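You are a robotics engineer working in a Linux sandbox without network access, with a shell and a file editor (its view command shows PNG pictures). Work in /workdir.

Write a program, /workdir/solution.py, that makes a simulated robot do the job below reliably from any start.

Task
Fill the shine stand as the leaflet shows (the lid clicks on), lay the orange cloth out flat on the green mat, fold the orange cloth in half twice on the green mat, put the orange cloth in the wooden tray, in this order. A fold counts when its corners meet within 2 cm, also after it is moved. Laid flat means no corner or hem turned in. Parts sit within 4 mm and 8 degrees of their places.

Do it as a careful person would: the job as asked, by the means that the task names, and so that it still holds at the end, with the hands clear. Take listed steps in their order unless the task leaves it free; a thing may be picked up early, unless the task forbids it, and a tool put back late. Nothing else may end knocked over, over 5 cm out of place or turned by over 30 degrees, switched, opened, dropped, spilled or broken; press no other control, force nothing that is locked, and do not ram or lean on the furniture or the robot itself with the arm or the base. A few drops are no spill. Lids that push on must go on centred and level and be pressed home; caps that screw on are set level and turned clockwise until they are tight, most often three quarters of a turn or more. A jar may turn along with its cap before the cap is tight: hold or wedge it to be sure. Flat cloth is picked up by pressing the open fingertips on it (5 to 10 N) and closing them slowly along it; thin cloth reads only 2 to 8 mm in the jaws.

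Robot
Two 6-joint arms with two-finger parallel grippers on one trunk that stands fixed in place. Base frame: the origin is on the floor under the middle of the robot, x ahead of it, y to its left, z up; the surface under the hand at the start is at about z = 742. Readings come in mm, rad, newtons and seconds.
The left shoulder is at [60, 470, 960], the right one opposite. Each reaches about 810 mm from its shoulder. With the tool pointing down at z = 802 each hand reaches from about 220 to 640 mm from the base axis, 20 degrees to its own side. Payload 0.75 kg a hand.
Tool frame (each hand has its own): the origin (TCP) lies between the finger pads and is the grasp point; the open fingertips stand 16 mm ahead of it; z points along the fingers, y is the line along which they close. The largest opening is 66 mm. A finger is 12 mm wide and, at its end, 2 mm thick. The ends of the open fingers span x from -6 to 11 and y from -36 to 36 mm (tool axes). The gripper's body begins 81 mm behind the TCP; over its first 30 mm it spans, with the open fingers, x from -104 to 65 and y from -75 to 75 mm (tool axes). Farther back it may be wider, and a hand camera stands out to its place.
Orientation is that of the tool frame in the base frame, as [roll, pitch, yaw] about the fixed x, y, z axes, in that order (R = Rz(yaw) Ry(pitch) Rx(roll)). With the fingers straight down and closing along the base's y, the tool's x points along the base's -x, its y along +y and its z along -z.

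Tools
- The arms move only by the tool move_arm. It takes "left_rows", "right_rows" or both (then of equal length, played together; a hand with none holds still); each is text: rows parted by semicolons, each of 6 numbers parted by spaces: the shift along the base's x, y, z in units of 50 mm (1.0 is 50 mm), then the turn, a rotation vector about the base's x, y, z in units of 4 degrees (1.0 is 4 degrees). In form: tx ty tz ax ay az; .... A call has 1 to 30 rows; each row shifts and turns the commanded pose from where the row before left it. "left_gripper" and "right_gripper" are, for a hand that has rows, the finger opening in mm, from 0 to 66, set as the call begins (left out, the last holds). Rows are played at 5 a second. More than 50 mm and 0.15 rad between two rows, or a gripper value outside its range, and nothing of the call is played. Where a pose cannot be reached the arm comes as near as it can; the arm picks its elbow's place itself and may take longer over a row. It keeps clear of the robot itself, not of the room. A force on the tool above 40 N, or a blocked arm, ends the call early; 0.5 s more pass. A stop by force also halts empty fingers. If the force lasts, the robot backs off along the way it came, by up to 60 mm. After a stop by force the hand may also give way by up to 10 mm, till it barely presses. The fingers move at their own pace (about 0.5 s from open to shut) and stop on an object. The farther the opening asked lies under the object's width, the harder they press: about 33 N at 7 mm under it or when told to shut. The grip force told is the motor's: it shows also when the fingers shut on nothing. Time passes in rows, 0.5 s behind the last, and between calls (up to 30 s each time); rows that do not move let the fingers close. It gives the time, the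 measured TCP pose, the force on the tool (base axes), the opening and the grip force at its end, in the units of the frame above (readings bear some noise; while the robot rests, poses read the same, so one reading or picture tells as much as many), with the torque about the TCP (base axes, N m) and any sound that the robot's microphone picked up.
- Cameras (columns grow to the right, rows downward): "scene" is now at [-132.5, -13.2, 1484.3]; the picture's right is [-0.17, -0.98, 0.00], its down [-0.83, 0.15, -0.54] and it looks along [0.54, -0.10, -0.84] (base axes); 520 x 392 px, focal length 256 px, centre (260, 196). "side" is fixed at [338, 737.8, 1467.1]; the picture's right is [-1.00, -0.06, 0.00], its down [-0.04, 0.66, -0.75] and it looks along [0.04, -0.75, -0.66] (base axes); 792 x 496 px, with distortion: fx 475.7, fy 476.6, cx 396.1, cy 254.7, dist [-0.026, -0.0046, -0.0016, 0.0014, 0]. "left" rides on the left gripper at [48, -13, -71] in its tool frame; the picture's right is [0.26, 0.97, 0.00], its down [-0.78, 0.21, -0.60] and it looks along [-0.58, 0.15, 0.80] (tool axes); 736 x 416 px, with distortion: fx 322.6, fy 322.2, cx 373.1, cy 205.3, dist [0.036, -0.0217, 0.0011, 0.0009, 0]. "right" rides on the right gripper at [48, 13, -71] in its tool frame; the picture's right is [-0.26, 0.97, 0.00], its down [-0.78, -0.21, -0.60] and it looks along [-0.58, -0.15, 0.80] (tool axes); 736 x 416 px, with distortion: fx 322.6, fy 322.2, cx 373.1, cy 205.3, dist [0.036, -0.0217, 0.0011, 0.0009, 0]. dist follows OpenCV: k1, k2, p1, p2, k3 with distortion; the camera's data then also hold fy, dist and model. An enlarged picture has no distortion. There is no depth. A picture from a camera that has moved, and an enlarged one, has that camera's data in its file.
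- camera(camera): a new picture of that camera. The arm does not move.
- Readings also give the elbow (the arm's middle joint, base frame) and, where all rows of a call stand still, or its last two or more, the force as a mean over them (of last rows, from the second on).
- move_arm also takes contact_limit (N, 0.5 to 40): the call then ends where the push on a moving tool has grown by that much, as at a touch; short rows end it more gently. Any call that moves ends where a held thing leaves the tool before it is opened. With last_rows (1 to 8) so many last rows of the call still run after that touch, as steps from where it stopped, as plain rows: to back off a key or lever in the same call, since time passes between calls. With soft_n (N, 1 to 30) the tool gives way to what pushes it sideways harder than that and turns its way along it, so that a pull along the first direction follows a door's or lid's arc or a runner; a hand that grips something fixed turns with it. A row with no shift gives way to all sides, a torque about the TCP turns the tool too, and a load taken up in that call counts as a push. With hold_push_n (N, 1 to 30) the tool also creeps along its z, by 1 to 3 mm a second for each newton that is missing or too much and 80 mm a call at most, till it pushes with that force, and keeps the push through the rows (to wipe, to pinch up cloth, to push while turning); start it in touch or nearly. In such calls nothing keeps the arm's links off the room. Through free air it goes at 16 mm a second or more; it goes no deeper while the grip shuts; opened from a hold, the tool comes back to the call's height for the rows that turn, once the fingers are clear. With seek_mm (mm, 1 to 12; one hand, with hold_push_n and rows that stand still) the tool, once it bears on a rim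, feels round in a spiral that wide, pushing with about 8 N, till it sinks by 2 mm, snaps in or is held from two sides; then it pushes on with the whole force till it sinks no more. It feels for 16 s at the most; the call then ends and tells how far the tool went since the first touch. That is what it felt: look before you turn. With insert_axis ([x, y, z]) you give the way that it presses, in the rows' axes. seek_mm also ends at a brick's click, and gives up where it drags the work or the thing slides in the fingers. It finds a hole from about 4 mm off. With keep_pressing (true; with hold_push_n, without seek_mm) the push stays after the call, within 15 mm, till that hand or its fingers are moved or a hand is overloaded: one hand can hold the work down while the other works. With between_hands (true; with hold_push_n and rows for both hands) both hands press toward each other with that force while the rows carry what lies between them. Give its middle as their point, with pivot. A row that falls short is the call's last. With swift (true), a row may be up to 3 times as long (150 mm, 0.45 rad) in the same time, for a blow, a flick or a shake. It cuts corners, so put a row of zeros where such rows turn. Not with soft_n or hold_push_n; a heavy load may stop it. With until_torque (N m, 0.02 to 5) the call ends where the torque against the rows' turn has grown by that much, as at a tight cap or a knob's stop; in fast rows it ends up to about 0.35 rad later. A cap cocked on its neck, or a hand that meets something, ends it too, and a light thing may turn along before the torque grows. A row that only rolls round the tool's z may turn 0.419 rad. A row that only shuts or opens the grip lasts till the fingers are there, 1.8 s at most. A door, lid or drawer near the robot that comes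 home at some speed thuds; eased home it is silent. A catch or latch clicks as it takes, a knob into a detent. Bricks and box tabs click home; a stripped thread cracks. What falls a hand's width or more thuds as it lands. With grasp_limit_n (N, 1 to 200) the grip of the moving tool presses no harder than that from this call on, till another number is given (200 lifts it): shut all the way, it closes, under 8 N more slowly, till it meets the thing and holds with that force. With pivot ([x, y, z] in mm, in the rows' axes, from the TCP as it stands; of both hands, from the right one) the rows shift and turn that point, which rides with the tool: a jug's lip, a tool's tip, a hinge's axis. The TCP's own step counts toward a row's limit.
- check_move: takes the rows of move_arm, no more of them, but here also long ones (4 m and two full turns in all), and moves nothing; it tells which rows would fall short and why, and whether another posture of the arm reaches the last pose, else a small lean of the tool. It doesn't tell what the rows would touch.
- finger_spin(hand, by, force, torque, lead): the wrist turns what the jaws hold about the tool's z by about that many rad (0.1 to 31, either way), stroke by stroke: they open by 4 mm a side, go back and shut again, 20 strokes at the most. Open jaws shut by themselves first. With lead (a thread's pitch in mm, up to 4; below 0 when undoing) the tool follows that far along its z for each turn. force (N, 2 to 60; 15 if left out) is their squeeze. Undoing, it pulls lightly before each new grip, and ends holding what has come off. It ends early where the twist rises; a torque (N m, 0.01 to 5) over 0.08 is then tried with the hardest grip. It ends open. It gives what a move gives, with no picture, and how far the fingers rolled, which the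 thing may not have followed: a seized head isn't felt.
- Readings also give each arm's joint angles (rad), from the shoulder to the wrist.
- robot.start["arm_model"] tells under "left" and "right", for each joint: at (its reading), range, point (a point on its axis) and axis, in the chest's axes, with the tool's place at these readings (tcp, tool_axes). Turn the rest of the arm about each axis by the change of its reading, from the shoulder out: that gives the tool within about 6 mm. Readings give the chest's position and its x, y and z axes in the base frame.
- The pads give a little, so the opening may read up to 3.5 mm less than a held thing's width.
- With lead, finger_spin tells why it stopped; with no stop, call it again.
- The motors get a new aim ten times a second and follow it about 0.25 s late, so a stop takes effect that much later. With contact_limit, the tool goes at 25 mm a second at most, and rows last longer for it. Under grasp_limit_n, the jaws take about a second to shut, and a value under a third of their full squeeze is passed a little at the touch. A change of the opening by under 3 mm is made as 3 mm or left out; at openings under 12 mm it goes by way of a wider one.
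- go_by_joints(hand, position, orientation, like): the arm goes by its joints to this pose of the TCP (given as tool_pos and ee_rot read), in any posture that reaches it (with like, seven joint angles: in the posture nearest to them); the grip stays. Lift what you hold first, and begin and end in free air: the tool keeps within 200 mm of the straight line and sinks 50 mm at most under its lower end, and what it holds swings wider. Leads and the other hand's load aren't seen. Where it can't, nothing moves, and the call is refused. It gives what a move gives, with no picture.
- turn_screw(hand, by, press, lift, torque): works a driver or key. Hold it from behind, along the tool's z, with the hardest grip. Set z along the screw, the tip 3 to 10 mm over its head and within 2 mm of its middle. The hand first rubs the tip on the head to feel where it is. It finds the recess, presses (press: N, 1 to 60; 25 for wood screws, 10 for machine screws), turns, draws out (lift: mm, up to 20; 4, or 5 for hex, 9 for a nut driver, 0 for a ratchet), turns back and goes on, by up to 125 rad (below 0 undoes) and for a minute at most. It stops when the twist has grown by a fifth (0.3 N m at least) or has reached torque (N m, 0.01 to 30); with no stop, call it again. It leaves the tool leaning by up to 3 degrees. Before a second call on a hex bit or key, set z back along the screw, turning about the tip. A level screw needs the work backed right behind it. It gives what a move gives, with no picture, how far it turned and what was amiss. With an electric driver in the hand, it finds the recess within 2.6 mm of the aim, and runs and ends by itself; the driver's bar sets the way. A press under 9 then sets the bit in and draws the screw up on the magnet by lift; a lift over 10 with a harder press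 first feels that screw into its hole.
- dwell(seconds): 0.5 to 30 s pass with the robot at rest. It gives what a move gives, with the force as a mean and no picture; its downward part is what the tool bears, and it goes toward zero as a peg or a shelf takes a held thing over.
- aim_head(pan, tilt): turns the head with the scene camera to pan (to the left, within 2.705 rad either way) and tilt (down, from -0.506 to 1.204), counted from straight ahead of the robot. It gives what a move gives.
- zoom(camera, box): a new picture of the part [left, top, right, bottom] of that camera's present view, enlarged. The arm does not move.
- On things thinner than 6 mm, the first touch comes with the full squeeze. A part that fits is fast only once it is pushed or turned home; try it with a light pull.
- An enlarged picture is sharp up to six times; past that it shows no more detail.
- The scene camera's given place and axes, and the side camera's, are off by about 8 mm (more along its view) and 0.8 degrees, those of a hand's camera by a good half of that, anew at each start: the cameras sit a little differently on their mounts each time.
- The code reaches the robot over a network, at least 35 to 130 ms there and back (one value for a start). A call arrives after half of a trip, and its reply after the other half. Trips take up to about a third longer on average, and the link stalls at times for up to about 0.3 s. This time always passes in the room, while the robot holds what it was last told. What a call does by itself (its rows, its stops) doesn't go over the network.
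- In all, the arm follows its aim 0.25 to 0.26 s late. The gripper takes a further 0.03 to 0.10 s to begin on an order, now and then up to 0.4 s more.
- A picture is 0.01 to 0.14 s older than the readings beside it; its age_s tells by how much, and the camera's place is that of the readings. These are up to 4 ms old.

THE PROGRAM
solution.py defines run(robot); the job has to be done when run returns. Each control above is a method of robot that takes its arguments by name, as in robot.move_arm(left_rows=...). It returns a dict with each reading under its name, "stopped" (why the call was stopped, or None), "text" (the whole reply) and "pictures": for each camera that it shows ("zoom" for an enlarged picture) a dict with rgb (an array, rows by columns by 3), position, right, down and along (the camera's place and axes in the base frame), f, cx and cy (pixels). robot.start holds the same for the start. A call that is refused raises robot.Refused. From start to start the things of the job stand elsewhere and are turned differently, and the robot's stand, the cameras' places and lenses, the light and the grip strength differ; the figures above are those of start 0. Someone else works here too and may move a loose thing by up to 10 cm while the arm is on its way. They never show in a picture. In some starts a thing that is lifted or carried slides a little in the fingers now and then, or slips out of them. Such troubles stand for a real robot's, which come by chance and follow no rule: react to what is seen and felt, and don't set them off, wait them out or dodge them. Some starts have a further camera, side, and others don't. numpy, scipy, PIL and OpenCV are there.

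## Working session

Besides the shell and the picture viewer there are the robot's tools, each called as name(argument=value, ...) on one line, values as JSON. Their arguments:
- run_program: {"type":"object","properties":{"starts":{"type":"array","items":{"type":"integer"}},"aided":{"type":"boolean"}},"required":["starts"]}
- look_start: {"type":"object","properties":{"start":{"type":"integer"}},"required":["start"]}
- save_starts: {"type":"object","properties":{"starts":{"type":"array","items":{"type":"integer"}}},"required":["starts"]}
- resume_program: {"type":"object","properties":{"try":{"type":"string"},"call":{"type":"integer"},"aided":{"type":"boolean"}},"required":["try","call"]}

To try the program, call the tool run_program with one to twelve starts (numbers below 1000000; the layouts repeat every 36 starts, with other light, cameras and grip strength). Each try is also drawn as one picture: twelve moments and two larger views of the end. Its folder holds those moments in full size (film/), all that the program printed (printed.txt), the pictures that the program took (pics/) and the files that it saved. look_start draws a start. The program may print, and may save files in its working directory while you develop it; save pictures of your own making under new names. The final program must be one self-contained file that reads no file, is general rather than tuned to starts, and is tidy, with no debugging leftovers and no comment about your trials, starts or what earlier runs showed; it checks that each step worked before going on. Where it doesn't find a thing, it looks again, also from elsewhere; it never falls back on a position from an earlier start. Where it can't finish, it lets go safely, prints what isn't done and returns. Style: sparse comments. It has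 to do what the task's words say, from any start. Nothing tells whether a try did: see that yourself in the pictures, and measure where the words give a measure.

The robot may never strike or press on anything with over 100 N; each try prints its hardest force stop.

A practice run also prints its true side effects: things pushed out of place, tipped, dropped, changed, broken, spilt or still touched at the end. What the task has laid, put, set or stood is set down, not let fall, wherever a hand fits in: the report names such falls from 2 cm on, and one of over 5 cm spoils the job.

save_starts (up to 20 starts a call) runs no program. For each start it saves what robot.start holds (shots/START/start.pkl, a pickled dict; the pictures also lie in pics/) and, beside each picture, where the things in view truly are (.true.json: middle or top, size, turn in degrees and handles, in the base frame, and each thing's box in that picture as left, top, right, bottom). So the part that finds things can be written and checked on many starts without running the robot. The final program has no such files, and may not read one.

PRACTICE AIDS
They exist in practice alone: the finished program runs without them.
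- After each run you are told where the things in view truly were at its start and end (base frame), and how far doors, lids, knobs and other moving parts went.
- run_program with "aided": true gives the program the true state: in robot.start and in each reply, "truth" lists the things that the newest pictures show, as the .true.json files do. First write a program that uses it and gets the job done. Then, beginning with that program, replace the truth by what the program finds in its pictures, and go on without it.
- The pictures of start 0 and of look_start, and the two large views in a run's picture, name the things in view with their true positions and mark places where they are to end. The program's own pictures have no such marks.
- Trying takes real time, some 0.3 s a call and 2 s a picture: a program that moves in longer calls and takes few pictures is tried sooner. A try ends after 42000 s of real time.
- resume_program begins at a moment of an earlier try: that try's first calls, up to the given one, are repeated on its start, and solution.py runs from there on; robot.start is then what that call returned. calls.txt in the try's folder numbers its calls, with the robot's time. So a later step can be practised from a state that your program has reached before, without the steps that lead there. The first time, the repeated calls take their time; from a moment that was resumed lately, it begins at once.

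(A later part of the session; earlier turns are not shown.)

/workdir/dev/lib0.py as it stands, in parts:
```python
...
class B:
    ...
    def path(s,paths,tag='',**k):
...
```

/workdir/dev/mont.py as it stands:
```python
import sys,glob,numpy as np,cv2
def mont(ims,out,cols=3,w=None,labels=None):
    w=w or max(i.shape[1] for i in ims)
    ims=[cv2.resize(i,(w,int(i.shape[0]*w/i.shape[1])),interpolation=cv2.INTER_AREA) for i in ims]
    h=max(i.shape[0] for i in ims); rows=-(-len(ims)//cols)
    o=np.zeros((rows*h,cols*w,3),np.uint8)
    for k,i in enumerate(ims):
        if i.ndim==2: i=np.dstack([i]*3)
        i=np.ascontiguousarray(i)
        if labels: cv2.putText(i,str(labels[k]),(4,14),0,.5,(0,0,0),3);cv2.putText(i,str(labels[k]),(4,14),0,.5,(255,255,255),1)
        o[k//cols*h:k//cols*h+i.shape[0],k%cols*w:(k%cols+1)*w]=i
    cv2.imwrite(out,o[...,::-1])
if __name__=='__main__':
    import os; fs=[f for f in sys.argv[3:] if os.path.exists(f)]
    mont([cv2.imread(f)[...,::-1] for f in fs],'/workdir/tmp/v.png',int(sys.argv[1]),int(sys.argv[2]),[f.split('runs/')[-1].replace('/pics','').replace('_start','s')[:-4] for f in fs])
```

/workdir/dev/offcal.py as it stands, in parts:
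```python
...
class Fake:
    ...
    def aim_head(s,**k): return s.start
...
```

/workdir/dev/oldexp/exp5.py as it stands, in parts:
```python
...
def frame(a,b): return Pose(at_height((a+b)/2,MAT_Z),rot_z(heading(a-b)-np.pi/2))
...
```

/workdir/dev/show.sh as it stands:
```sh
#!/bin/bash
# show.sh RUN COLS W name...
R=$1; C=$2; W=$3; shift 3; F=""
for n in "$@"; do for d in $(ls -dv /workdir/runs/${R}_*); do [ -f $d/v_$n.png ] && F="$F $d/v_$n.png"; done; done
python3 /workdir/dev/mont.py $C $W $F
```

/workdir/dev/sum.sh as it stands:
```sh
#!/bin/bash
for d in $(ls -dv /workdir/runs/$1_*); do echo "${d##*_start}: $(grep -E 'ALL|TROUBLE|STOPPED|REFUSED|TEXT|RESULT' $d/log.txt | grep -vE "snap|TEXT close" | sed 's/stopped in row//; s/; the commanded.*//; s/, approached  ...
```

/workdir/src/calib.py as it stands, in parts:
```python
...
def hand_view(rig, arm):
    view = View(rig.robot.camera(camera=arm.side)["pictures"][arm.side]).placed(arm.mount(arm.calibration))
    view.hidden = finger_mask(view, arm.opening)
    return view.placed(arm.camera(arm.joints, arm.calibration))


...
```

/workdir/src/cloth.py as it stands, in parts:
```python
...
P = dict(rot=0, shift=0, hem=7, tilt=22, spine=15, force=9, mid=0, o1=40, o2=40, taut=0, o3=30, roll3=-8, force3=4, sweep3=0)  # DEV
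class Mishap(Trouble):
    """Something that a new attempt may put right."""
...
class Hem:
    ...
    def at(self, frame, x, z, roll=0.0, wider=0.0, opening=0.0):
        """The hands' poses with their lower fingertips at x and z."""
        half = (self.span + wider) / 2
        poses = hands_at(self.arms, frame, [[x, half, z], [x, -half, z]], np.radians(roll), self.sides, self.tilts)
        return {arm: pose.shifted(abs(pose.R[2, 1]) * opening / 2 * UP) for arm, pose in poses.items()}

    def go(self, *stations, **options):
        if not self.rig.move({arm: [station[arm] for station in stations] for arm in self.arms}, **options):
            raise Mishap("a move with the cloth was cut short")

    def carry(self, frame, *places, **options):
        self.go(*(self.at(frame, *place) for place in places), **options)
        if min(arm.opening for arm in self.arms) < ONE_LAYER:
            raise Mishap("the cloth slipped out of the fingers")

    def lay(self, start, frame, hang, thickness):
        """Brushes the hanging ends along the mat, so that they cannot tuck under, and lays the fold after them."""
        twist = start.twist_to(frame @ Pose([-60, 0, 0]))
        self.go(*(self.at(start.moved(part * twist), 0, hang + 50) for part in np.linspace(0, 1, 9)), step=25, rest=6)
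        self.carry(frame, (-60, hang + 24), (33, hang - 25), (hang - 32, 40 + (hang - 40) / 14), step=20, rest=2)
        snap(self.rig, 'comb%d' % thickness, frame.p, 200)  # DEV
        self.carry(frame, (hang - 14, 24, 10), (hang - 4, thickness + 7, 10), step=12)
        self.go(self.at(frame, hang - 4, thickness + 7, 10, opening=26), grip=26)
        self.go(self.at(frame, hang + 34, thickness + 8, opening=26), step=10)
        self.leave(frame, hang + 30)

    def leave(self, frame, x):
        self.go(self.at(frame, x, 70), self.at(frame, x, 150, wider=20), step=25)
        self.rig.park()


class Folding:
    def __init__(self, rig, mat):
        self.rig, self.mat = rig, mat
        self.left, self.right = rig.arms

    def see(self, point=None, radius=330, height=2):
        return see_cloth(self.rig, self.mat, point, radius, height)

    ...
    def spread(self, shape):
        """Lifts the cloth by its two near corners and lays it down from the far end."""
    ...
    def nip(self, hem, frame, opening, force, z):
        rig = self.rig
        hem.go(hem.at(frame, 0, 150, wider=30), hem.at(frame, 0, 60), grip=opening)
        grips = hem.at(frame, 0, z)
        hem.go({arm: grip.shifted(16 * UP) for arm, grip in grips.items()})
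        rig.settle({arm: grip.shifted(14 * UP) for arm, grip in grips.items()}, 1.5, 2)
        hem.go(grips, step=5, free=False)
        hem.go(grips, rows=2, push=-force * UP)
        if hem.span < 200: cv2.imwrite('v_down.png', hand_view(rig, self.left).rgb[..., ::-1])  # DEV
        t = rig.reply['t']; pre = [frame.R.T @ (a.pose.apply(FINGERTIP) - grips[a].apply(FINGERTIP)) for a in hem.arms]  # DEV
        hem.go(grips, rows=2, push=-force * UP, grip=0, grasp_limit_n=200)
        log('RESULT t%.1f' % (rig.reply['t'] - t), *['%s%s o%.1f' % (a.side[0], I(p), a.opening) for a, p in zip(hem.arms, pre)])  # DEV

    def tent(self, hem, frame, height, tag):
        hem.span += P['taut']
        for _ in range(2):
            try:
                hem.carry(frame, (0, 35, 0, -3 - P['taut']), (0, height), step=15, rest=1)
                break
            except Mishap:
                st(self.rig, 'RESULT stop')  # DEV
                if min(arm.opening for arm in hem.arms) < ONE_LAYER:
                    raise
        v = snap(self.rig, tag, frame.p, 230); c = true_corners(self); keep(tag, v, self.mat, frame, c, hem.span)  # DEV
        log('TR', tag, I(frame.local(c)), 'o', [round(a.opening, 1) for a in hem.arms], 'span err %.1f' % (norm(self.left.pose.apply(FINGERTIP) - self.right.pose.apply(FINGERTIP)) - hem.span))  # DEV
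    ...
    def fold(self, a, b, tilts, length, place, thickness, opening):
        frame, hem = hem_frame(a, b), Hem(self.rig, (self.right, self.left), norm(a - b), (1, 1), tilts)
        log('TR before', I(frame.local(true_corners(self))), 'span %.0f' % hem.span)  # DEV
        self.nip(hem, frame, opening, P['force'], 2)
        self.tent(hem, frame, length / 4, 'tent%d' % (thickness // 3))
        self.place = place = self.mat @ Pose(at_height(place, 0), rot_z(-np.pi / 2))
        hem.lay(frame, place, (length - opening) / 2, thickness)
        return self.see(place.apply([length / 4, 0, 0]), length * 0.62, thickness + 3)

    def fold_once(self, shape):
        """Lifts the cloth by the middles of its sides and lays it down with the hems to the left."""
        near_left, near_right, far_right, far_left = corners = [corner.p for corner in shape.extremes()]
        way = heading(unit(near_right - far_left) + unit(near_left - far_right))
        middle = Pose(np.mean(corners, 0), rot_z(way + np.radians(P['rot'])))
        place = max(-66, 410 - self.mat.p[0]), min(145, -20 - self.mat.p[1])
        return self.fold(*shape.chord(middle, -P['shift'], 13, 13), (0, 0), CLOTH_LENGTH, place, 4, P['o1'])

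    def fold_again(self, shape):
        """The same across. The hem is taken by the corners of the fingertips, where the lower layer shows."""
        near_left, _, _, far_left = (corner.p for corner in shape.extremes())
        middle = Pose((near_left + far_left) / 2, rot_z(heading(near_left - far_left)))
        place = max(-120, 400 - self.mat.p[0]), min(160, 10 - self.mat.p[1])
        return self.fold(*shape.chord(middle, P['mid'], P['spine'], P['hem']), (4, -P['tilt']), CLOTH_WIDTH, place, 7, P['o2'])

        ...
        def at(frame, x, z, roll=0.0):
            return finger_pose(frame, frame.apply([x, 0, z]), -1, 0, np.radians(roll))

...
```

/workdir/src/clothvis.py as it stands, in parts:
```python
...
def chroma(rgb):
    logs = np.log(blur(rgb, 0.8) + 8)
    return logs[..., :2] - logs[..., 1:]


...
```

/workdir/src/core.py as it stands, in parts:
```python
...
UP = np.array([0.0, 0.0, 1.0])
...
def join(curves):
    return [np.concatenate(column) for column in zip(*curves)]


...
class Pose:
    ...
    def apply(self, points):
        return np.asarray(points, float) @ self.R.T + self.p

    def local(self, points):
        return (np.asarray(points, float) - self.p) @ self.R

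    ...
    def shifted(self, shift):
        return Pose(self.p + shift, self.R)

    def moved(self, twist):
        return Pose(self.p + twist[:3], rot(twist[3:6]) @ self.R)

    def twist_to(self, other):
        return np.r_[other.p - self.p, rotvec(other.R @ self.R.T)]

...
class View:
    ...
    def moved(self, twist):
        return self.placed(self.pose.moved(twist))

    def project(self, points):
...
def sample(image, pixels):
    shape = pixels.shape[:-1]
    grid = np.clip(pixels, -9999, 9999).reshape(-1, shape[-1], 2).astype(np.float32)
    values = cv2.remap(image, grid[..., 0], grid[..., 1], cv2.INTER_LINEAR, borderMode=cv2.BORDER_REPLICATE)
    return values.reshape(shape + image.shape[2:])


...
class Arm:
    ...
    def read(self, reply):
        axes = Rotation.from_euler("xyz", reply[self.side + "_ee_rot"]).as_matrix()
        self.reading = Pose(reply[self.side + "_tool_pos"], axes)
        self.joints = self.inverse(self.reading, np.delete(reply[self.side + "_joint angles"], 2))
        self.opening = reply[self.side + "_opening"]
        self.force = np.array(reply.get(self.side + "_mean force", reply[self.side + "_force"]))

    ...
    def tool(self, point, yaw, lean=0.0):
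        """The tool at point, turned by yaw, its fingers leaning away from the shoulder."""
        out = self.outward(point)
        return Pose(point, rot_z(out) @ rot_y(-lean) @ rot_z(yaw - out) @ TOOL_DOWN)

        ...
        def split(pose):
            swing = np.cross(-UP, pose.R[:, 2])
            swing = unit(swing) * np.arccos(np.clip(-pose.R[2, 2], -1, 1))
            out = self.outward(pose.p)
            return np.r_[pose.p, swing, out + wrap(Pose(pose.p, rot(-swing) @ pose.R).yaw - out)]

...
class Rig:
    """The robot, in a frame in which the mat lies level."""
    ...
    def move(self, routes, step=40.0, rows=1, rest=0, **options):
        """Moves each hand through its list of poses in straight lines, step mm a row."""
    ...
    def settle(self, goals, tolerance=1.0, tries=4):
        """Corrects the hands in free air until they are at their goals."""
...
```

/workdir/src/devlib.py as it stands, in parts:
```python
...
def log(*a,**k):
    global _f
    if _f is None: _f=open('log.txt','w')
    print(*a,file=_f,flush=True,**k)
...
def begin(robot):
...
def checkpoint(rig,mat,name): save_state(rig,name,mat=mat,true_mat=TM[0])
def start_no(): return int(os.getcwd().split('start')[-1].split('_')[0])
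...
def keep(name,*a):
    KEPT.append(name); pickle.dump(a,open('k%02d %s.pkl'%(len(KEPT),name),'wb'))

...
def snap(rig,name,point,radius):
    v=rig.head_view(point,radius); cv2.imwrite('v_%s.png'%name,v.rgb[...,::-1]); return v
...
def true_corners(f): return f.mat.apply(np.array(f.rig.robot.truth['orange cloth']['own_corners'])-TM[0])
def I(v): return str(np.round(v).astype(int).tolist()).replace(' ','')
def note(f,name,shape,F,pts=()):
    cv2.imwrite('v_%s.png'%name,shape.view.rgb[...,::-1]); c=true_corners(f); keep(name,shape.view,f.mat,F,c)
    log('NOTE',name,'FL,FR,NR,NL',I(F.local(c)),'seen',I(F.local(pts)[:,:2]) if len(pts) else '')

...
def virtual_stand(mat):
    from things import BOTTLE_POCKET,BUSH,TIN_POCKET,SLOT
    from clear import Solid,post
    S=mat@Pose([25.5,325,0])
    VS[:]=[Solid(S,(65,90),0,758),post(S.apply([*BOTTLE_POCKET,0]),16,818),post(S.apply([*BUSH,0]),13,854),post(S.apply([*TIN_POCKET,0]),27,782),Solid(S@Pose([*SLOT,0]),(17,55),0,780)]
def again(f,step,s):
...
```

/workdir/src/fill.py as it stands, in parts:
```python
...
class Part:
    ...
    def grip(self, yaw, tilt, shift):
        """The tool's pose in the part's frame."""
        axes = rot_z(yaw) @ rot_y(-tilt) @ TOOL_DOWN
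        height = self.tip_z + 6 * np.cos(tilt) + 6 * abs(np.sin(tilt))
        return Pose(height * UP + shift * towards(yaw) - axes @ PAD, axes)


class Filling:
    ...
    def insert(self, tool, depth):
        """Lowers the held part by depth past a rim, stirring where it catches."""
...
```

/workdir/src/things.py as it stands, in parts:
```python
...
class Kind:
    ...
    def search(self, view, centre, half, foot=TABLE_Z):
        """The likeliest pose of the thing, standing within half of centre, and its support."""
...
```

View /workdir/tmp/v.png

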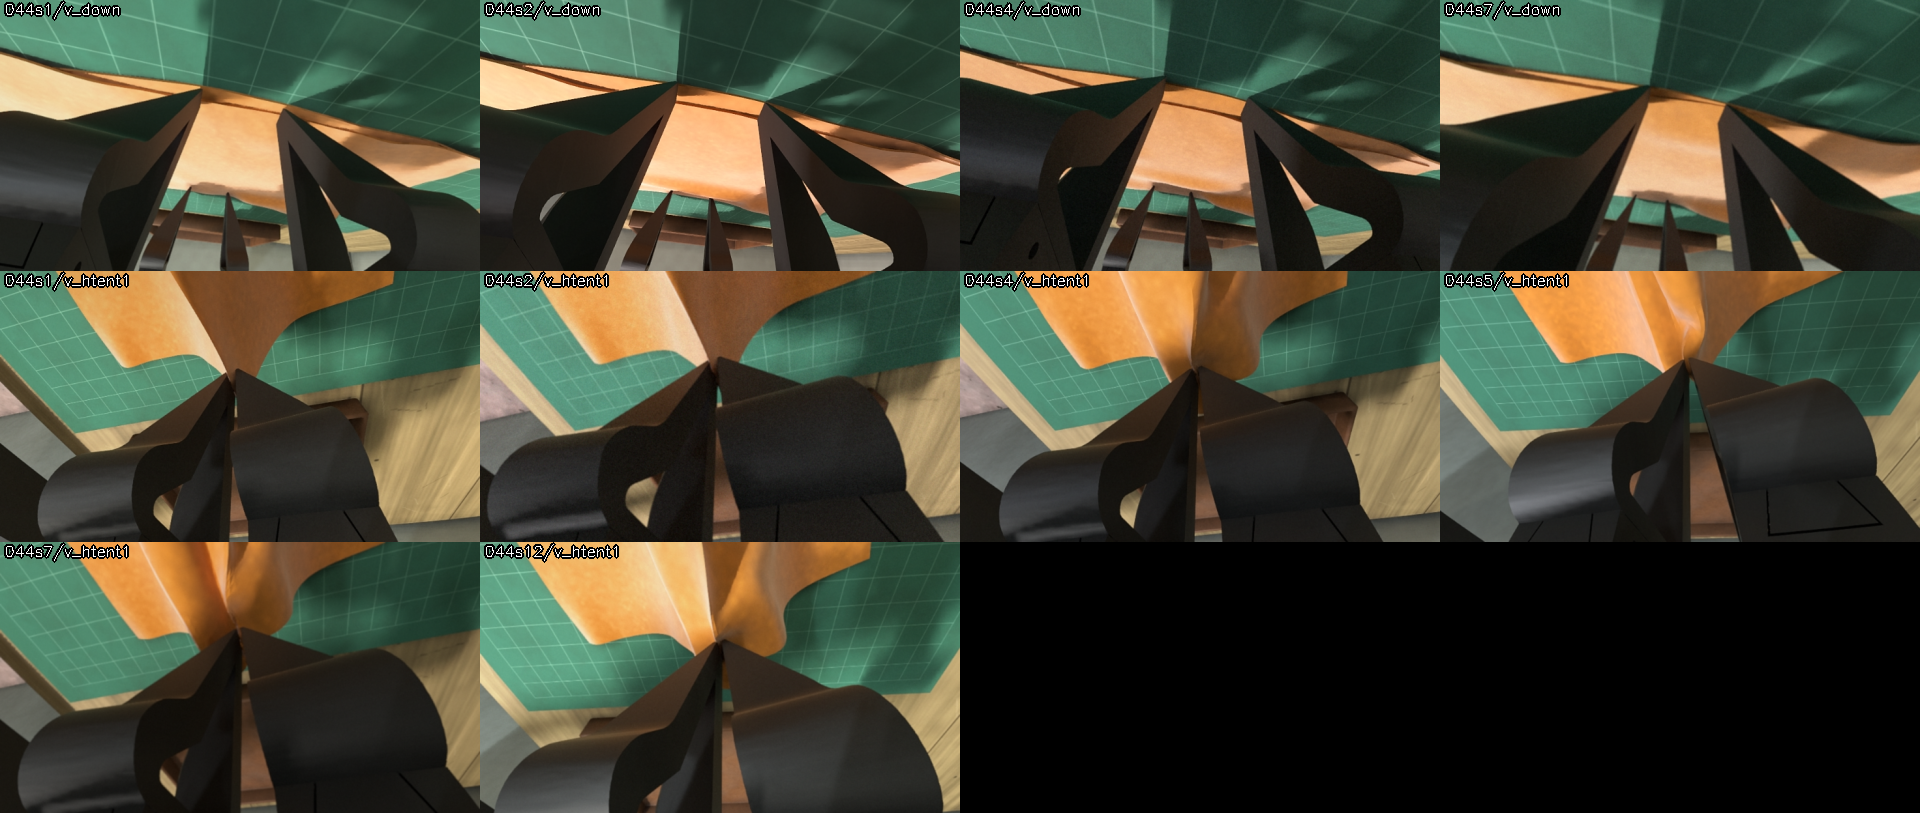

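```bash
cd /workdir && python3 - <<'EOF'
import re
s=open('src/cloth.py').read()
s=re.sub(r"P = dict\(.*","P = dict(rot=0, shift=2, hem=10, tilt=24, spine=16, force=9, mid=0, o1=50, o2=54, taut=4, o3=30, roll3=-8, force3=4, sweep3=0)  # DEV",s)
a=s.index('    def lay('); b=s.index('    def leave')
s=s[:a]+'''    def lay(self, start, frame, half, hang, thickness):
        """Brushes the hanging ends along the mat, so that they cannot tuck under, and lays the fold after them."""
        twist = start.twist_to(frame @ Pose([-48, 0, 0]))
        self.go(*(self.at(start.moved(part * twist), 0, hang + 50) for part in np.linspace(0, 1, 9)), step=25, rest=6)
        self.carry(frame, (-48, hang + 24), (33, hang - 22), (hang - 32, 40 + (hang - 40) / 14), step=20, rest=2)
        snap(self.rig, 'comb%d' % thickness, frame.p, 200); log('TR comb', I(frame.local(self.rig.tc())))  # DEV
        self.carry(frame, (hang - 14, 24, 10), (hang - 4, thickness + 7, 10), step=12)
        self.go(self.at(frame, hang - 4, thickness + 7, 10, opening=26), grip=26)
        self.go(self.at(frame, half + 8, thickness + 8, opening=26), step=10)
        self.leave(frame, half)

'''+s[b:]
s=s.replace("hem.lay(frame, place, (length - opening) / 2, thickness)","hem.lay(frame, place, length / 2, (length - opening) / 2, thickness)")
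s=s.replace('''        place = max(-66, 410 - self.mat.p[0]), min(145, -20 - self.mat.p[1])
''','''        x = max(self.mat.p[0] - 74, 412)
        place = np.array([x, max(min(self.mat.p[1] + 145, -20), 653 - np.sqrt(732 ** 2 - (x - 192) ** 2))]) - self.mat.p[:2]
''')
s=s.replace('''        hem.go(grips, step=5, free=False)
''','''        if hem.span < 200:
            view = hand_view(rig, self.left)
            spot = frame @ Pose([0, -hem.span / 2, 2])
            keep('hover', view, spot)  # DEV
            across = np.arange(-28, 14, 0.5)
            lines = spot.apply([[[x, y, 0] for y in across] for x in (-opening / 2, 0, opening / 2)])
            red = sample(chroma(view.rgb), view.project(lines))[..., 0]
            edges = across[(red > 0.1).argmax(1)]
            log('RESULT edges', edges)  # DEV
            shift = np.clip(np.sort(edges)[1:].mean() + P['hem'], -6, 6)
            hem.span -= shift
            frame.p += shift / 2 * frame.R[:, 1]
            grips = hem.at(frame, 0, z)
            rig.settle({arm: grip.shifted(8 * UP) for arm, grip in grips.items() if arm is self.left}, 1.0, 3)
        hem.go(grips, step=5, free=False)
''')
s=s.replace('''        self.tent(hem, frame, length / 4, 'tent%d' % (thickness // 3))
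''','''        try:
            self.tent(hem, frame, length / 4, 'tent%d' % (thickness // 3))
            q = np.abs(frame.local(true_corners(self))[:, 0])  # DEV
            if thickness > 5 and q[2] + q[3] - q[0] - q[1] > 26: raise Mishap('pinch: one layer')  # DEV
        except Mishap:
            hem.go(hem.at(frame, 0, 14, 0, -P['taut']), step=15)
            hem.go(hem.at(frame, 0, 2, 0, -P['taut']), rows=2, push=-4 * UP)
            hem.go(hem.at(frame, 0, 2, 0, -P['taut']), rows=2, push=-4 * UP, grip=66)
            hem.leave(frame, 0)
            raise Mishap("the pinch missed")
''')
s=s.replace("        self.left, self.right = rig.arms\n","        self.left, self.right = rig.arms\n        Rig.tc = lambda _: true_corners(self)  # DEV\n")
open('src/cloth.py','w').write(s)
s=open('src/devlib.py').read()
s+='''
def away(rig):
    "fewer things in view at the end"
    rig.robot.aim_head(pan=-2.6,tilt=-.4)
    if min(a.opening for a in rig.arms)>15: rig.move({a:[a.tool(a.shoulder+[420,0,330],0,1.5)] for a in rig.arms})
'''
open('src/devlib.py','w').write(s)
EOF
cat > solution.py <<'EOF'
import sys; sys.path.insert(0,'/workdir/src')
from cloth import *
A,B,C,D=dict(),dict(o1=60,o2=62),dict(hem=13,tilt=30,o1=44),dict(o1=60,o2=62,hem=13,force=12,spine=22)
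V={2:A,3:B,1:C,15:D,4:C,7:D,5:B,12:A}
def run(robot):
    P.update(V[start_no()]); log('RESULT',*V[start_no()].values())
    try:
        rig,mat=begin(robot); virtual_stand(mat); f=Folding(rig,mat); s=f.see()
        s=again(f,f.spread,s); note(f,'flat',s,mat); checkpoint(rig,mat,'flat')
        s=f.fold_once(s); note(f,'fold1',s,f.place); log('RESULT m1',spread(f.place.local(true_corners(f)),1)); checkpoint(rig,mat,'fold1')
        try: s=f.fold_again(s)
        except Mishap as e:
            log('TROUBLE',e); s=f.see(s.centre,220,7); note(f,'fold2',s,f.place); raise
        note(f,'fold2',s,f.place); log('RESULT m2',spread(true_corners(f),2),I(f.place.local(true_corners(f)))); checkpoint(rig,mat,'fold2')
    except Trouble as e: log('TROUBLE',e)
    away(rig)
EOF
python3 -c "import solution"
```

```text
(no output)
```

run_program(starts=[1,2,3,4,5,7,12,15], aided=true)

```text
start 1: the program ran to its end; ended at 111 s after 64 calls; force stops 0; side effects: none; picture: runs/045_start1/film.png
truly, at the start (base frame, mm): small wax tin middle [241.0, 160.0, 754.0], turned 138.0 degrees; white lotion bottle middle [260.0, 334.0, 775.0], turned 57.0 degrees; red shine brush middle [347.0, 161.0, 756.0], turned 128.0 degrees; dauber middle [355.0, 330.0, 797.0], turned -90.0 degrees; blue tin lid middle [252.0, 263.0, 745.0], turned 96.0 degrees; orange cloth middle [457.0, -59.0, 753.0], its own corners [[545.0, 43.0, 744.0], [607.0, -102.0, 743.0], [417.0, -199.0, 743.0], [280.0, 29.0, 743.0]], 52% lying open; green mat top [445.0, -100.0, 742.0], turned -90.0 degrees; wooden tray top [415.0, -450.0, 745.0], turned -90.0 degrees; cork filler middle [410.0, 450.0, 762.0], turned 0.0 degrees; steel shank middle [305.0, 450.0, 762.0], turned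 0.0 degrees; dark heel lift middle [410.0, 541.0, 763.0], turned -90.0 degrees; steel toe plate middle [516.0, 538.0, 761.0], turned -90.0 degrees; pale heel lift middle [305.0, 541.0, 763.0], turned -90.0 degrees; pale heel lift middle [410.0, 636.0, 763.0], turned -90.0 degrees; ribbed top piece middle [515.0, 636.0, 763.0], turned -90.0 degrees; dark heel lift middle [305.0, 636.0, 763.0], turned -90.0 degrees
truly, at the end (base frame, mm): small wax tin middle [241.0, 160.0, 754.0], turned 138.0 degrees; white lotion bottle middle [260.0, 334.0, 775.0], turned 57.0 degrees; red shine brush middle [347.0, 161.0, 756.0], turned 128.0 degrees; dauber middle [355.0, 330.0, 797.0], turned -90.0 degrees; blue tin lid middle [252.0, 263.0, 745.0], turned 96.0 degrees; orange cloth middle [405.0, -53.0, 746.0], its own corners [[314.0, 1.0, 743.0], [308.0, 6.0, 747.0], [313.0, 23.0, 746.0], [334.0, 18.0, 743.0]], 28% lying open; green mat top [445.0, -100.0, 742.0], turned -90.0 degrees; wooden tray top [415.0, -450.0, 745.0], turned -90.0 degrees

start 2: the program ran to its end; ended at 105 s after 65 calls; force stops 0; side effects: none; picture: runs/045_start2/film.png
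truly, at the start (base frame, mm): small wax tin middle [346.0, 220.0, 754.0], turned -91.0 degrees; white lotion bottle middle [277.0, 337.0, 775.0], turned 16.0 degrees; red shine brush middle [412.0, 205.0, 755.0], turned -93.0 degrees; dauber middle [405.0, 330.0, 797.0], turned -90.0 degrees; blue tin lid middle [487.0, 374.0, 745.0], turned 3.0 degrees; orange cloth middle [465.0, -57.0, 753.0], its own corners [[538.0, 55.0, 744.0], [622.0, -76.0, 743.0], [438.0, -206.0, 743.0], [276.0, 5.0, 743.0]], 52% lying open; green mat top [495.0, -100.0, 742.0], turned -90.0 degrees; wooden tray top [465.0, -450.0, 745.0], turned -90.0 degrees; steel shank middle [355.0, 450.0, 762.0], turned 0.0 degrees; cork filler middle [460.0, 450.0, 762.0], turned 0.0 degrees
truly, at the end (base frame, mm): small wax tin middle [346.0, 220.0, 754.0], turned -91.0 degrees; red shine brush middle [412.0, 205.0, 755.0], turned -93.0 degrees; dauber middle [405.0, 330.0, 797.0], turned -90.0 degrees; blue tin lid middle [487.0, 374.0, 745.0], turned 3.0 degrees; orange cloth middle [402.0, -101.0, 749.0], its own corners [[300.0, 5.0, 745.0], [484.0, -1.0, 745.0], [519.0, -22.0, 747.0], [304.0, -19.0, 743.0]], 41% lying open; green mat top [495.0, -100.0, 742.0], turned -90.0 degrees; wooden tray top [465.0, -450.0, 745.0], turned -90.0 degrees

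start 3: the program ran to its end; ended at 124 s after 67 calls; force stops 0; side effects: none; picture: runs/045_start3/film.png
truly, at the start (base frame, mm): small wax tin middle [305.0, 183.0, 754.0], turned 148.0 degrees; white lotion bottle middle [502.0, 366.0, 775.0], turned 154.0 degrees; red shine brush middle [406.0, 233.0, 755.0], turned -81.0 degrees; dauber middle [405.0, 330.0, 797.0], turned -90.0 degrees; blue tin lid middle [332.0, 305.0, 745.0], turned -2.0 degrees; orange cloth middle [461.0, -102.0, 753.0], its own corners [[550.0, -2.0, 744.0], [613.0, -147.0, 743.0], [410.0, -242.0, 743.0], [287.0, -8.0, 743.0]], 52% lying open; green mat top [495.0, -100.0, 742.0], turned -90.0 degrees; wooden tray top [465.0, -450.0, 745.0], turned -90.0 degrees; steel shank middle [355.0, 450.0, 762.0], turned 0.0 degrees; cork filler middle [460.0, 450.0, 762.0], turned 0.0 degrees; pale heel lift middle [355.0, 541.0, 763.0], turned -90.0 degrees; dark heel lift middle [460.0, 541.0, 763.0], turned -90.0 degrees
truly, at the end (base frame, mm): small wax tin middle [305.0, 183.0, 754.0], turned 148.0 degrees; white lotion bottle middle [502.0, 366.0, 775.0], turned 154.0 degrees; red shine brush middle [406.0, 233.0, 755.0], turned -81.0 degrees; blue tin lid middle [332.0, 305.0, 745.0], turned -2.0 degrees; orange cloth middle [414.0, -44.0, 749.0], its own corners [[329.0, 19.0, 743.0], [363.0, 44.0, 745.0], [338.0, 43.0, 749.0], [324.0, 26.0, 743.0]], 29% lying open; green mat top [495.0, -100.0, 742.0], turned -90.0 degrees; wooden tray top [465.0, -450.0, 745.0], turned -90.0 degrees

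start 4: the program ran to its end; ended at 124 s after 69 calls; force stops 0; side effects: none; picture: runs/045_start4/film.png
truly, at the start (base frame, mm): small wax tin middle [480.0, 358.0, 754.0], turned 55.0 degrees; white lotion bottle middle [297.0, 305.0, 775.0], turned -129.0 degrees; red shine brush middle [370.0, 193.0, 755.0], turned 87.0 degrees; dauber middle [405.0, 330.0, 797.0], turned -90.0 degrees; blue tin lid middle [298.0, 380.0, 745.0], turned 7.0 degrees; orange cloth middle [519.0, -73.0, 753.0], its own corners [[587.0, 42.0, 745.0], [676.0, -89.0, 743.0], [500.0, -219.0, 743.0], [331.0, -14.0, 743.0]], 52% lying open; green mat top [495.0, -100.0, 742.0], turned -90.0 degrees; wooden tray top [465.0, -450.0, 745.0], turned -90.0 degrees; cork filler middle [460.0, 450.0, 762.0], turned 0.0 degrees; steel shank middle [355.0, 450.0, 762.0], turned 0.0 degrees; dark heel lift middle [460.0, 541.0, 763.0], turned -90.0 degrees; pale heel lift middle [355.0, 541.0, 763.0], turned -90.0 degrees; steel toe plate middle [566.0, 538.0, 761.0], turned -90.0 degrees
truly, at the end (base frame, mm): small wax tin middle [480.0, 358.0, 754.0], turned 55.0 degrees; white lotion bottle middle [297.0, 305.0, 775.0], turned -129.0 degrees; red shine brush middle [370.0, 193.0, 755.0], turned 87.0 degrees; dauber middle [405.0, 330.0, 797.0], turned -90.0 degrees; blue tin lid middle [298.0, 380.0, 745.0], turned 7.0 degrees; orange cloth middle [413.0, -57.0, 751.0], its own corners [[340.0, 14.0, 743.0], [342.0, 31.0, 748.0], [349.0, 42.0, 747.0], [351.0, 10.0, 744.0]], 28% lying open; green mat top [495.0, -100.0, 742.0], turned -90.0 degrees

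start 5: the program ran to its end; ended at 116 s after 69 calls; force stops 0; side effects: none; picture: runs/045_start5/film.png
truly, at the start (base frame, mm): small wax tin middle [346.0, 110.0, 754.0], turned 154.0 degrees; white lotion bottle middle [350.0, 237.0, 775.0], turned -147.0 degrees; red shine brush middle [446.0, 107.0, 756.0], turned 115.0 degrees; dauber middle [455.0, 280.0, 797.0], turned -90.0 degrees; blue tin lid middle [590.0, 302.0, 745.0], turned -35.0 degrees; orange cloth middle [527.0, -128.0, 753.0], its own corners [[588.0, -11.0, 744.0], [685.0, -136.0, 743.0], [512.0, -275.0, 743.0], [336.0, -83.0, 743.0]], 51% lying open; green mat top [545.0, -150.0, 742.0], turned -90.0 degrees; wooden tray top [515.0, -500.0, 745.0], turned -90.0 degrees; steel shank middle [405.0, 400.0, 762.0], turned 0.0 degrees; cork filler middle [510.0, 400.0, 762.0], turned 0.0 degrees; pale heel lift middle [405.0, 491.0, 763.0], turned -90.0 degrees
truly, at the end (base frame, mm): small wax tin middle [346.0, 110.0, 754.0], turned 154.0 degrees; white lotion bottle middle [350.0, 237.0, 775.0], turned -147.0 degrees; red shine brush middle [446.0, 107.0, 756.0], turned 115.0 degrees; dauber middle [455.0, 280.0, 797.0], turned -90.0 degrees; blue tin lid middle [590.0, 302.0, 745.0], turned -35.0 degrees; orange cloth middle [434.0, -56.0, 746.0], its own corners [[362.0, 7.0, 743.0], [374.0, 28.0, 745.0], [331.0, 18.0, 750.0], [343.0, 10.0, 743.0]], 29% lying open; green mat top [545.0, -150.0, 742.0], turned -90.0 degrees; wooden tray top [515.0, -500.0, 745.0], turned -90.0 degrees

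start 7: the program ran to its end; ended at 121 s after 70 calls; force stops 0; side effects: none; picture: runs/045_start7/film.png
truly, at the start (base frame, mm): small wax tin middle [250.0, 124.0, 754.0], turned -81.0 degrees; white lotion bottle middle [274.0, 306.0, 775.0], turned 52.0 degrees; red shine brush middle [348.0, 125.0, 755.0], turned 99.0 degrees; dauber middle [355.0, 280.0, 797.0], turned -90.0 degrees; blue tin lid middle [246.0, 223.0, 745.0], turned 100.0 degrees; orange cloth middle [448.0, -109.0, 753.0], its own corners [[516.0, 4.0, 744.0], [603.0, -128.0, 743.0], [424.0, -259.0, 743.0], [261.0, -54.0, 743.0]], 51% lying open; green mat top [445.0, -150.0, 742.0], turned -90.0 degrees; wooden tray top [415.0, -500.0, 745.0], turned -90.0 degrees; cork filler middle [410.0, 400.0, 762.0], turned 0.0 degrees; steel shank middle [305.0, 400.0, 762.0], turned 0.0 degrees; dark heel lift middle [410.0, 491.0, 763.0], turned -90.0 degrees; pale heel lift middle [305.0, 491.0, 763.0], turned -90.0 degrees; steel toe plate middle [516.0, 488.0, 761.0], turned -90.0 degrees; pale heel lift middle [410.0, 586.0, 763.0], turned -90.0 degrees; dark heel lift middle [305.0, 586.0, 763.0], turned -90.0 degrees
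truly, at the end (base frame, mm): small wax tin middle [250.0, 124.0, 754.0], turned -81.0 degrees; white lotion bottle middle [274.0, 306.0, 775.0], turned 52.0 degrees; red shine brush middle [348.0, 125.0, 755.0], turned 99.0 degrees; blue tin lid middle [246.0, 223.0, 745.0], turned 100.0 degrees; orange cloth middle [414.0, -59.0, 747.0], its own corners [[323.0, -1.0, 743.0], [350.0, 16.0, 747.0], [318.0, 13.0, 751.0], [332.0, 9.0, 743.0]], 28% lying open; green mat top [445.0, -150.0, 742.0], turned -90.0 degrees; wooden tray top [415.0, -500.0, 745.0], turned -90.0 degrees

start 12: the program ran to its end; ended at 125 s after 70 calls; force stops 0; side effects: none; picture: runs/045_start12/film.png
truly, at the start (base frame, mm): small wax tin middle [349.0, 92.0, 754.0], turned -71.0 degrees; white lotion bottle middle [372.0, 274.0, 775.0], turned 178.0 degrees; red shine brush middle [445.0, 120.0, 755.0], turned -109.0 degrees; dauber middle [455.0, 230.0, 797.0], turned -90.0 degrees; blue tin lid middle [451.0, 293.0, 745.0], turned 69.0 degrees; orange cloth middle [505.0, -187.0, 753.0], its own corners [[593.0, -87.0, 744.0], [657.0, -232.0, 743.0], [455.0, -328.0, 743.0], [330.0, -96.0, 743.0]], 52% lying open; green mat top [545.0, -200.0, 742.0], turned -90.0 degrees; wooden tray top [515.0, -550.0, 745.0], turned -90.0 degrees; wooden tray middle [515.0, -550.0, 753.0], turned -90.0 degrees; steel shank middle [405.0, 350.0, 762.0], turned 0.0 degrees
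truly, at the end (base frame, mm): small wax tin middle [349.0, 92.0, 754.0], turned -71.0 degrees; white lotion bottle middle [372.0, 274.0, 775.0], turned 178.0 degrees; red shine brush middle [445.0, 120.0, 755.0], turned -109.0 degrees; dauber middle [455.0, 230.0, 797.0], turned -90.0 degrees; blue tin lid middle [451.0, 293.0, 745.0], turned 69.0 degrees; orange cloth middle [441.0, -105.0, 747.0], its own corners [[355.0, -40.0, 743.0], [392.0, -31.0, 748.0], [338.0, -43.0, 754.0], [345.0, -36.0, 743.0]], 28% lying open; green mat top [545.0, -200.0, 742.0], turned -90.0 degrees; wooden tray top [515.0, -550.0, 745.0], turned -90.0 degrees

start 15: the program ran to its end; ended at 114 s after 68 calls; force stops 0; side effects: none; picture: runs/045_start15/film.png
truly, at the start (base frame, mm): small wax tin middle [305.0, 127.0, 754.0], turned -74.0 degrees; white lotion bottle middle [270.0, 372.0, 775.0], turned -58.0 degrees; red shine brush middle [381.0, 187.0, 755.0], turned 92.0 degrees; dauber middle [405.0, 280.0, 797.0], turned -90.0 degrees; blue tin lid middle [257.0, 281.0, 745.0], turned 35.0 degrees; orange cloth middle [462.0, -176.0, 753.0], its own corners [[552.0, -78.0, 743.0], [613.0, -224.0, 743.0], [409.0, -318.0, 743.0], [289.0, -78.0, 743.0]], 53% lying open; green mat top [495.0, -150.0, 742.0], turned -90.0 degrees; wooden tray top [465.0, -500.0, 745.0], turned -90.0 degrees; steel shank middle [355.0, 400.0, 762.0], turned 0.0 degrees; cork filler middle [460.0, 400.0, 762.0], turned 0.0 degrees; pale heel lift middle [355.0, 491.0, 763.0], turned -90.0 degrees; dark heel lift middle [460.0, 491.0, 763.0], turned -90.0 degrees; steel toe plate middle [566.0, 488.0, 761.0], turned -90.0 degrees
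truly, at the end (base frame, mm): small wax tin middle [305.0, 127.0, 754.0], turned -74.0 degrees; white lotion bottle middle [270.0, 372.0, 775.0], turned -58.0 degrees; red shine brush middle [381.0, 187.0, 755.0], turned 92.0 degrees; dauber middle [405.0, 280.0, 797.0], turned -90.0 degrees; blue tin lid middle [257.0, 281.0, 745.0], turned 35.0 degrees; orange cloth middle [424.0, -58.0, 749.0], its own corners [[321.0, -13.0, 743.0], [371.0, 34.0, 745.0], [347.0, 32.0, 750.0], [329.0, 2.0, 743.0]], 30% lying open; green mat top [495.0, -150.0, 742.0], turned -90.0 degrees; wooden tray top [465.0, -500.0, 745.0], turned -90.0 degrees
```

```bash
cd /workdir && dev/sum.sh 045 70; grep "TEXT close" runs/045_*/log.txt | cut -c10- | head -12; grep "TR tent2" runs/045_*/log.txt | cut -c10-; dev/show.sh 045 6 320 fold1 down fold2
```

```text
1: 13 30 44|t5.8 r[0,0,0] o2.5 l[1,0,0] o2.5|m1 xy 15 3d 15 [[10, 7, -2], [0, 15, -1]]|edges [-13. -14. -12.]|t2.6 r[-1,0,0] o9.0 l[-1,0,0] o3.2|m2 xy 29 3d 29 [[9,-88,1],[4,-94,5],[-13,-89,4],[-8,-68,1]]| 
2: RESULT|t5.8 r[-1,1,0] o6.8 l[0,0,-1] o6.6|m1 xy 18 3d 18 [[8, 11, -2], [5, 17, 0]]|edges [-10.5 -11.   -9. ]|t2.0 r[0,-1,1] o9.9 l[-1,0,0] o9.4|TROUBLE the pinch missed|TROUBLE the pinch missed| 
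3: 60 62|t5.9 r[0,0,-2] o2.7 l[1,-1,-1] o4.2|m1 xy 14 3d 16 [[0, 5, -3], [-8, 11, 8]]|edges [ -9. -12. -10.]|t6.0 r[0,-1,0] o7.8 l[1,0,-1] o3.0|m2 xy 43 3d 43 [[-2,-67,1],[-27,-33,3],[-26,-58,7],[-9,-72,1]]| 
4: 13 30 44|t5.8 r[0,0,-1] o3.1 l[1,-1,-1] o5.6|m1 xy 15 3d 15 [[12, 7, -1], [1, 15, -1]]|edges [-15.  -15.5 -13. ]|t5.9 r[2,0,0] o2.9 l[0,0,-1] o3.2|m2 xy 32 3d 32 [[0,-61,1],[-17,-59,6],[-28,-52,5],[4,-50,2]]| 
5: 60 62|t5.8 r[1,-1,-1] o4.9 l[-1,-1,-1] o4.8|m1 xy 43 3d 43 [[5, -10, -1], [-41, -8, 7]]|edges [ -9.5 -12.  -10.5]|t2.6 r[0,0,0] o9.2 l[-1,0,-1] o2.6|m2 xy 44 3d 44 [[3,-63,1],[-18,-51,3],[-8,-94,8],[0,-82,1]]| 
7: 60 62 13 12 22|t5.9 r[0,0,0] o4.6 l[0,0,0] o4.8|m1 xy 12 3d 14 [[10, -4, -3], [-11, 0, 7]]|edges [-12.5 -14.  -11.5]|t3.3 r[-1,-1,1] o3.6 l[0,1,0] o2.3|m2 xy 32 3d 32 [[5,-78,1],[-12,-51,5],[-9,-83,9],[-5,-69,1]]| 
12: RESULT|t5.8 r[-2,0,0] o2.7 l[-1,1,0] o4.8|m1 xy 24 3d 26 [[1, -6, -1], [-23, -2, 9]]|edges [ -9.5 -11.5 -10.5]|t5.9 r[0,-1,0] o3.4 l[-1,2,0] o3.5|m2 xy 55 3d 56 [[0,-70,1],[-9,-33,6],[3,-87,12],[-4,-80,1]]| 
15: 60 62 13 12 22|t5.7 r[0,-1,-1] o4.0 l[1,-1,-1] o4.2|m1 xy 13 3d 15 [[2, 0, -3], [-12, 6, 7]]|edges [-12. -14. -13.]|t2.5 r[-1,-2,1] o3.6 l[0,0,-1] o10.1|m2 xy 69 3d 69 [[23,-84,1],[-24,-34,3],[-22,-58,8],[8,-76,1]]| 
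start1/log.txt:TEXT close 19 gap 999 body 3 stand 120
start1/log.txt:TEXT close 20 gap 999 body 3 stand 139
start12/log.txt:TEXT close 52 gap 55 body 189 stand 13
start12/log.txt:TEXT close 53 gap 58 body 189 stand 13
start12/log.txt:TEXT close 55 gap 58 body 189 stand 13
start7/log.txt:TEXT close 21 gap 999 body -1 stand 121
start7/log.txt:TEXT close 22 gap 999 body -1 stand 140
start1/log.txt:TR tent2 [[99,-81,5],[-72,-93,4],[-93,-90,4],[89,-73,2]] o [8.6, 3.2] span err -3.8
start12/log.txt:TR tent2 [[94,-80,9],[-73,-59,3],[-76,-90,11],[95,-81,9]] o [3.4, 2.7] span err -7.7
start15/log.txt:TR tent2 [[89,-74,9],[-95,-49,3],[-100,-61,12],[87,-75,7]] o [2.9, 9.7] span err -3.8
start2/log.txt:TR tent2 [[106,-78,2],[-80,-83,1],[-112,-62,4],[101,-60,1]] o [3.8, 9.2] span err -0.5
start3/log.txt:TR tent2 [[90,-73,7],[-80,-54,3],[-94,-65,11],[84,-77,9]] o [3.0, 2.7] span err -2.4
start4/log.txt:TR tent2 [[89,-87,4],[-96,-87,6],[-104,-87,5],[79,-80,2]] o [2.2, 3.1] span err -2.4
start5/log.txt:TR tent2 [[82,-77,6],[-103,-50,2],[-82,-96,7],[82,-84,11]] o [8.5, 2.6] span err -2.1
start7/log.txt:TR tent2 [[87,-79,7],[-89,-66,3],[-78,-85,12],[83,-75,4]] o [3.4, 2.3] span err -3.6
```

View /workdir/tmp/v.png

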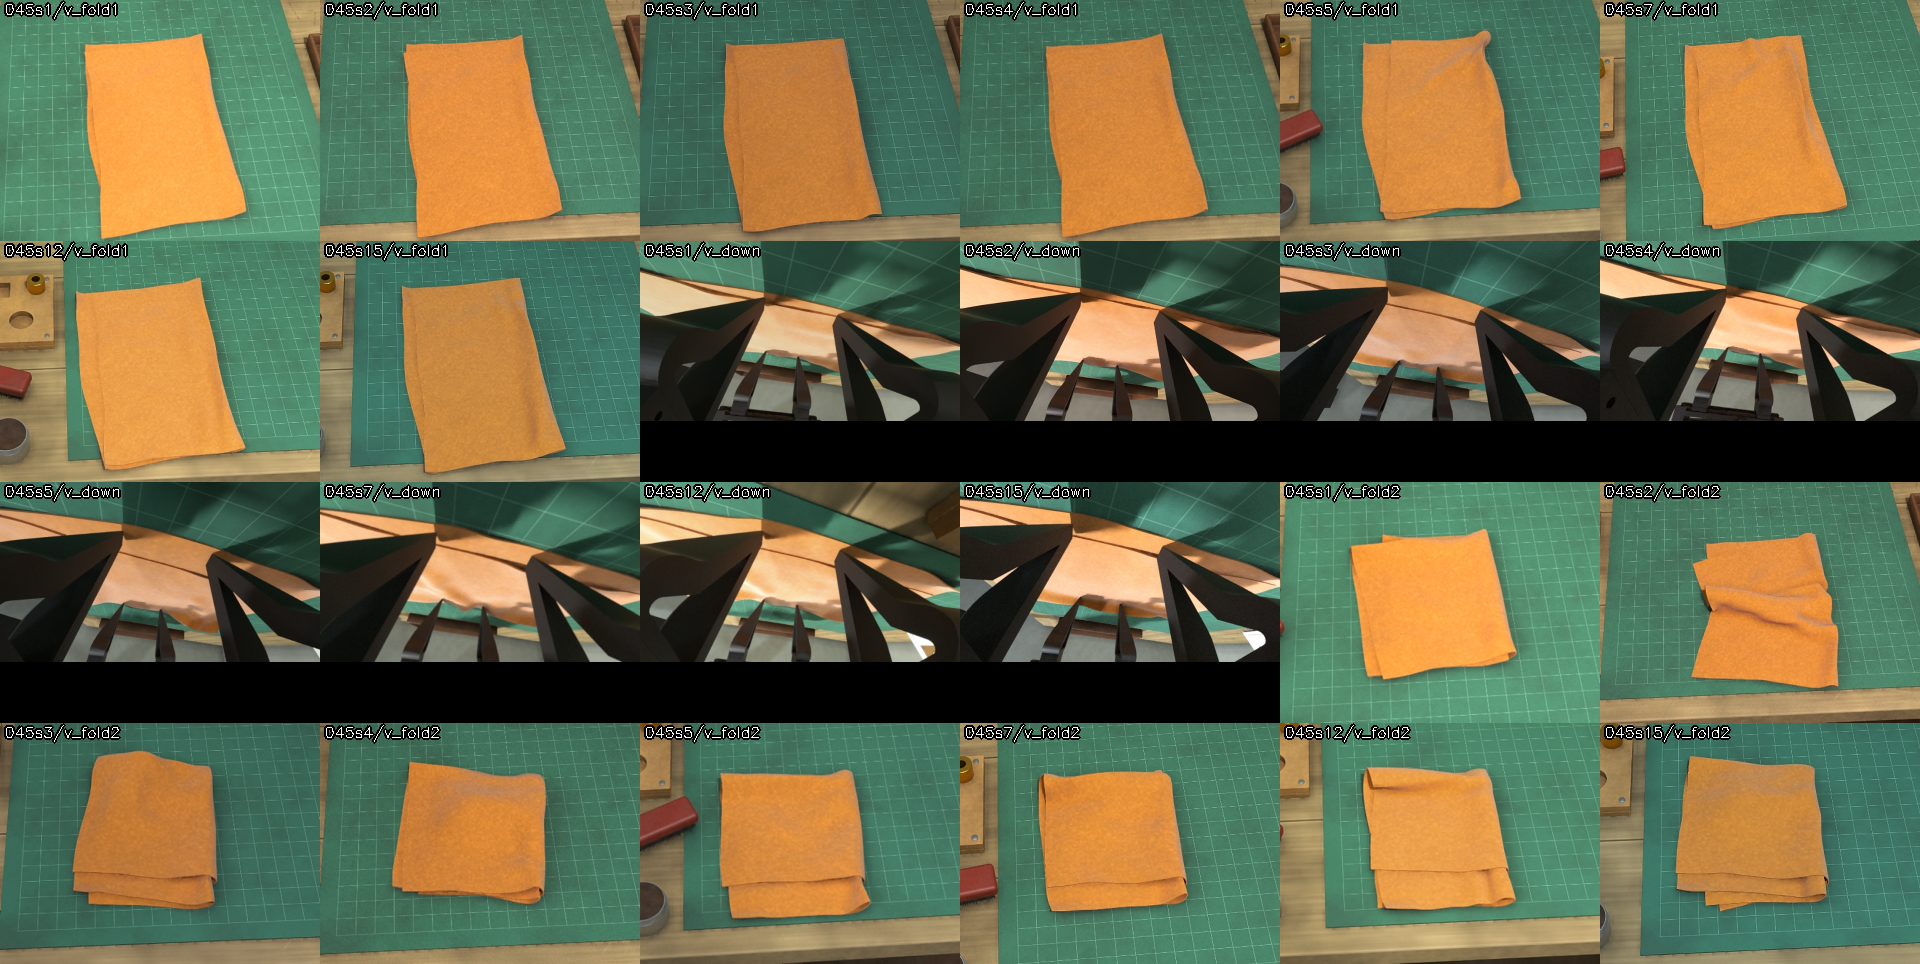

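```bash
cd /workdir; python3 - <<'EOF'
import re,glob,numpy as np,json
for d in sorted(glob.glob('/workdir/runs/045_*')):
    L=open(d+'/log.txt').read().split('state fold1')[1]; out=[]
    for tag in ('TR before','TR tent2','TR comb','NOTE fold2'):
        m=re.search(tag+r'.*?(\[\[.*?\]\])',L)
        if not m: continue
        c=np.array(json.loads(m.group(1)),float)
        t=np.abs(c[:,0]) if tag[3] in 'bt' else -c[:,0]; r=-c[:,1]
        out.append('%s F%+3d,%+3d N%+3d,%+3d'%(tag.split()[1][:4],t[1]-t[0],r[1]-r[0],t[2]-t[3],r[2]-r[3]))
    print(d[-7:],' | '.join(out))
for d in sorted(glob.glob('/workdir/runs/040_*')):
    print(d[-7:],[l[7:].strip() for l in open(d+'/log.txt') if re.match('RESULT (f2|turn|mid|tray)',l)])
EOF
dev/show.sh 045 4 480 htent2 comb7
```

```text
_start1 befo F-11, +1 N+12, +9 | tent F-27,+12 N +4,+17 | comb F +9, +6 N +6,+21 | fold F +5, +6 N +5,+21
start12 befo F +7,-24 N +1, +0 | tent F-21,-21 N-19, +9 | comb F+12,-32 N -9,+11 | fold F +9,-37 N -7, +7
start15 befo F -3,-13 N +3, +2 | tent F +6,-25 N+13,-14 | comb F+70,-57 N+39,-26 | fold F+47,-50 N+30,-18
_start2 befo F-11, +6 N+17,+10 | tent F-26, +5 N+11, +2 | fold F -6,-184 N -3,-215
_start3 befo F-11,-11 N +6, -2 | tent F-10,-19 N+10,-12 | comb F+35,-33 N+23,-20 | fold F+25,-34 N+17,-14
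_start4 befo F-11, +1 N+11,+13 | tent F +7, +0 N+25, +7 | comb F+34, +2 N+40, +6 | fold F+17, -2 N+32, +2
_start5 befo F+19,-45 N +2, +3 | tent F+21,-27 N +0,+12 | comb F+29,-11 N+11,+11 | fold F+21,-12 N +8,+12
_start7 befo F +2,-12 N -3,+11 | tent F +2,-13 N -5,+10 | comb F+30,-19 N +9,+17 | fold F+17,-27 N +4,+14
_start0 ['f2 A xy 31 3d 31', 'turn xy 29 3d 29', 'mid xy 30 3d 31', 'tray squeeze xy 30 3d 30']
_start1 ['f2 B xy 23 3d 27', 'turn xy 22 3d 29', 'mid xy 27 3d 31', 'tray edge xy 27 3d 27']
start10 ['f2 A xy 48 3d 48', 'tray open xy 199 3d 202']
start11 ['f2 B xy 28 3d 29', 'turn xy 25 3d 27', 'mid xy 33 3d 33', 'tray squeeze xy 35 3d 36']
start12 ['f2 A xy 122 3d 122', 'turn xy 123 3d 123', 'mid xy 115 3d 118', 'tray edge xy 121 3d 121']
start15 ['f2 B xy 16 3d 18', 'tray open xy 229 3d 229']
_start2 ['f2 A xy 36 3d 36', 'tray open xy 241 3d 241']
_start3 ['f2 B xy 22 3d 29', 'turn xy 25 3d 31', 'mid xy 42 3d 46', 'tray squeeze xy 51 3d 55']
_start4 ['f2 A xy 156 3d 156', 'turn xy 159 3d 159', 'mid xy 27 3d 33', 'tray edge xy 32 3d 38']
_start5 ['f2 B xy 22 3d 30', 'tray open xy 223 3d 224']
_start7 []
_start8 ['f2 B xy 24 3d 25', 'turn xy 24 3d 26', 'mid xy 20 3d 21', 'tray edge xy 30 3d 31']
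```

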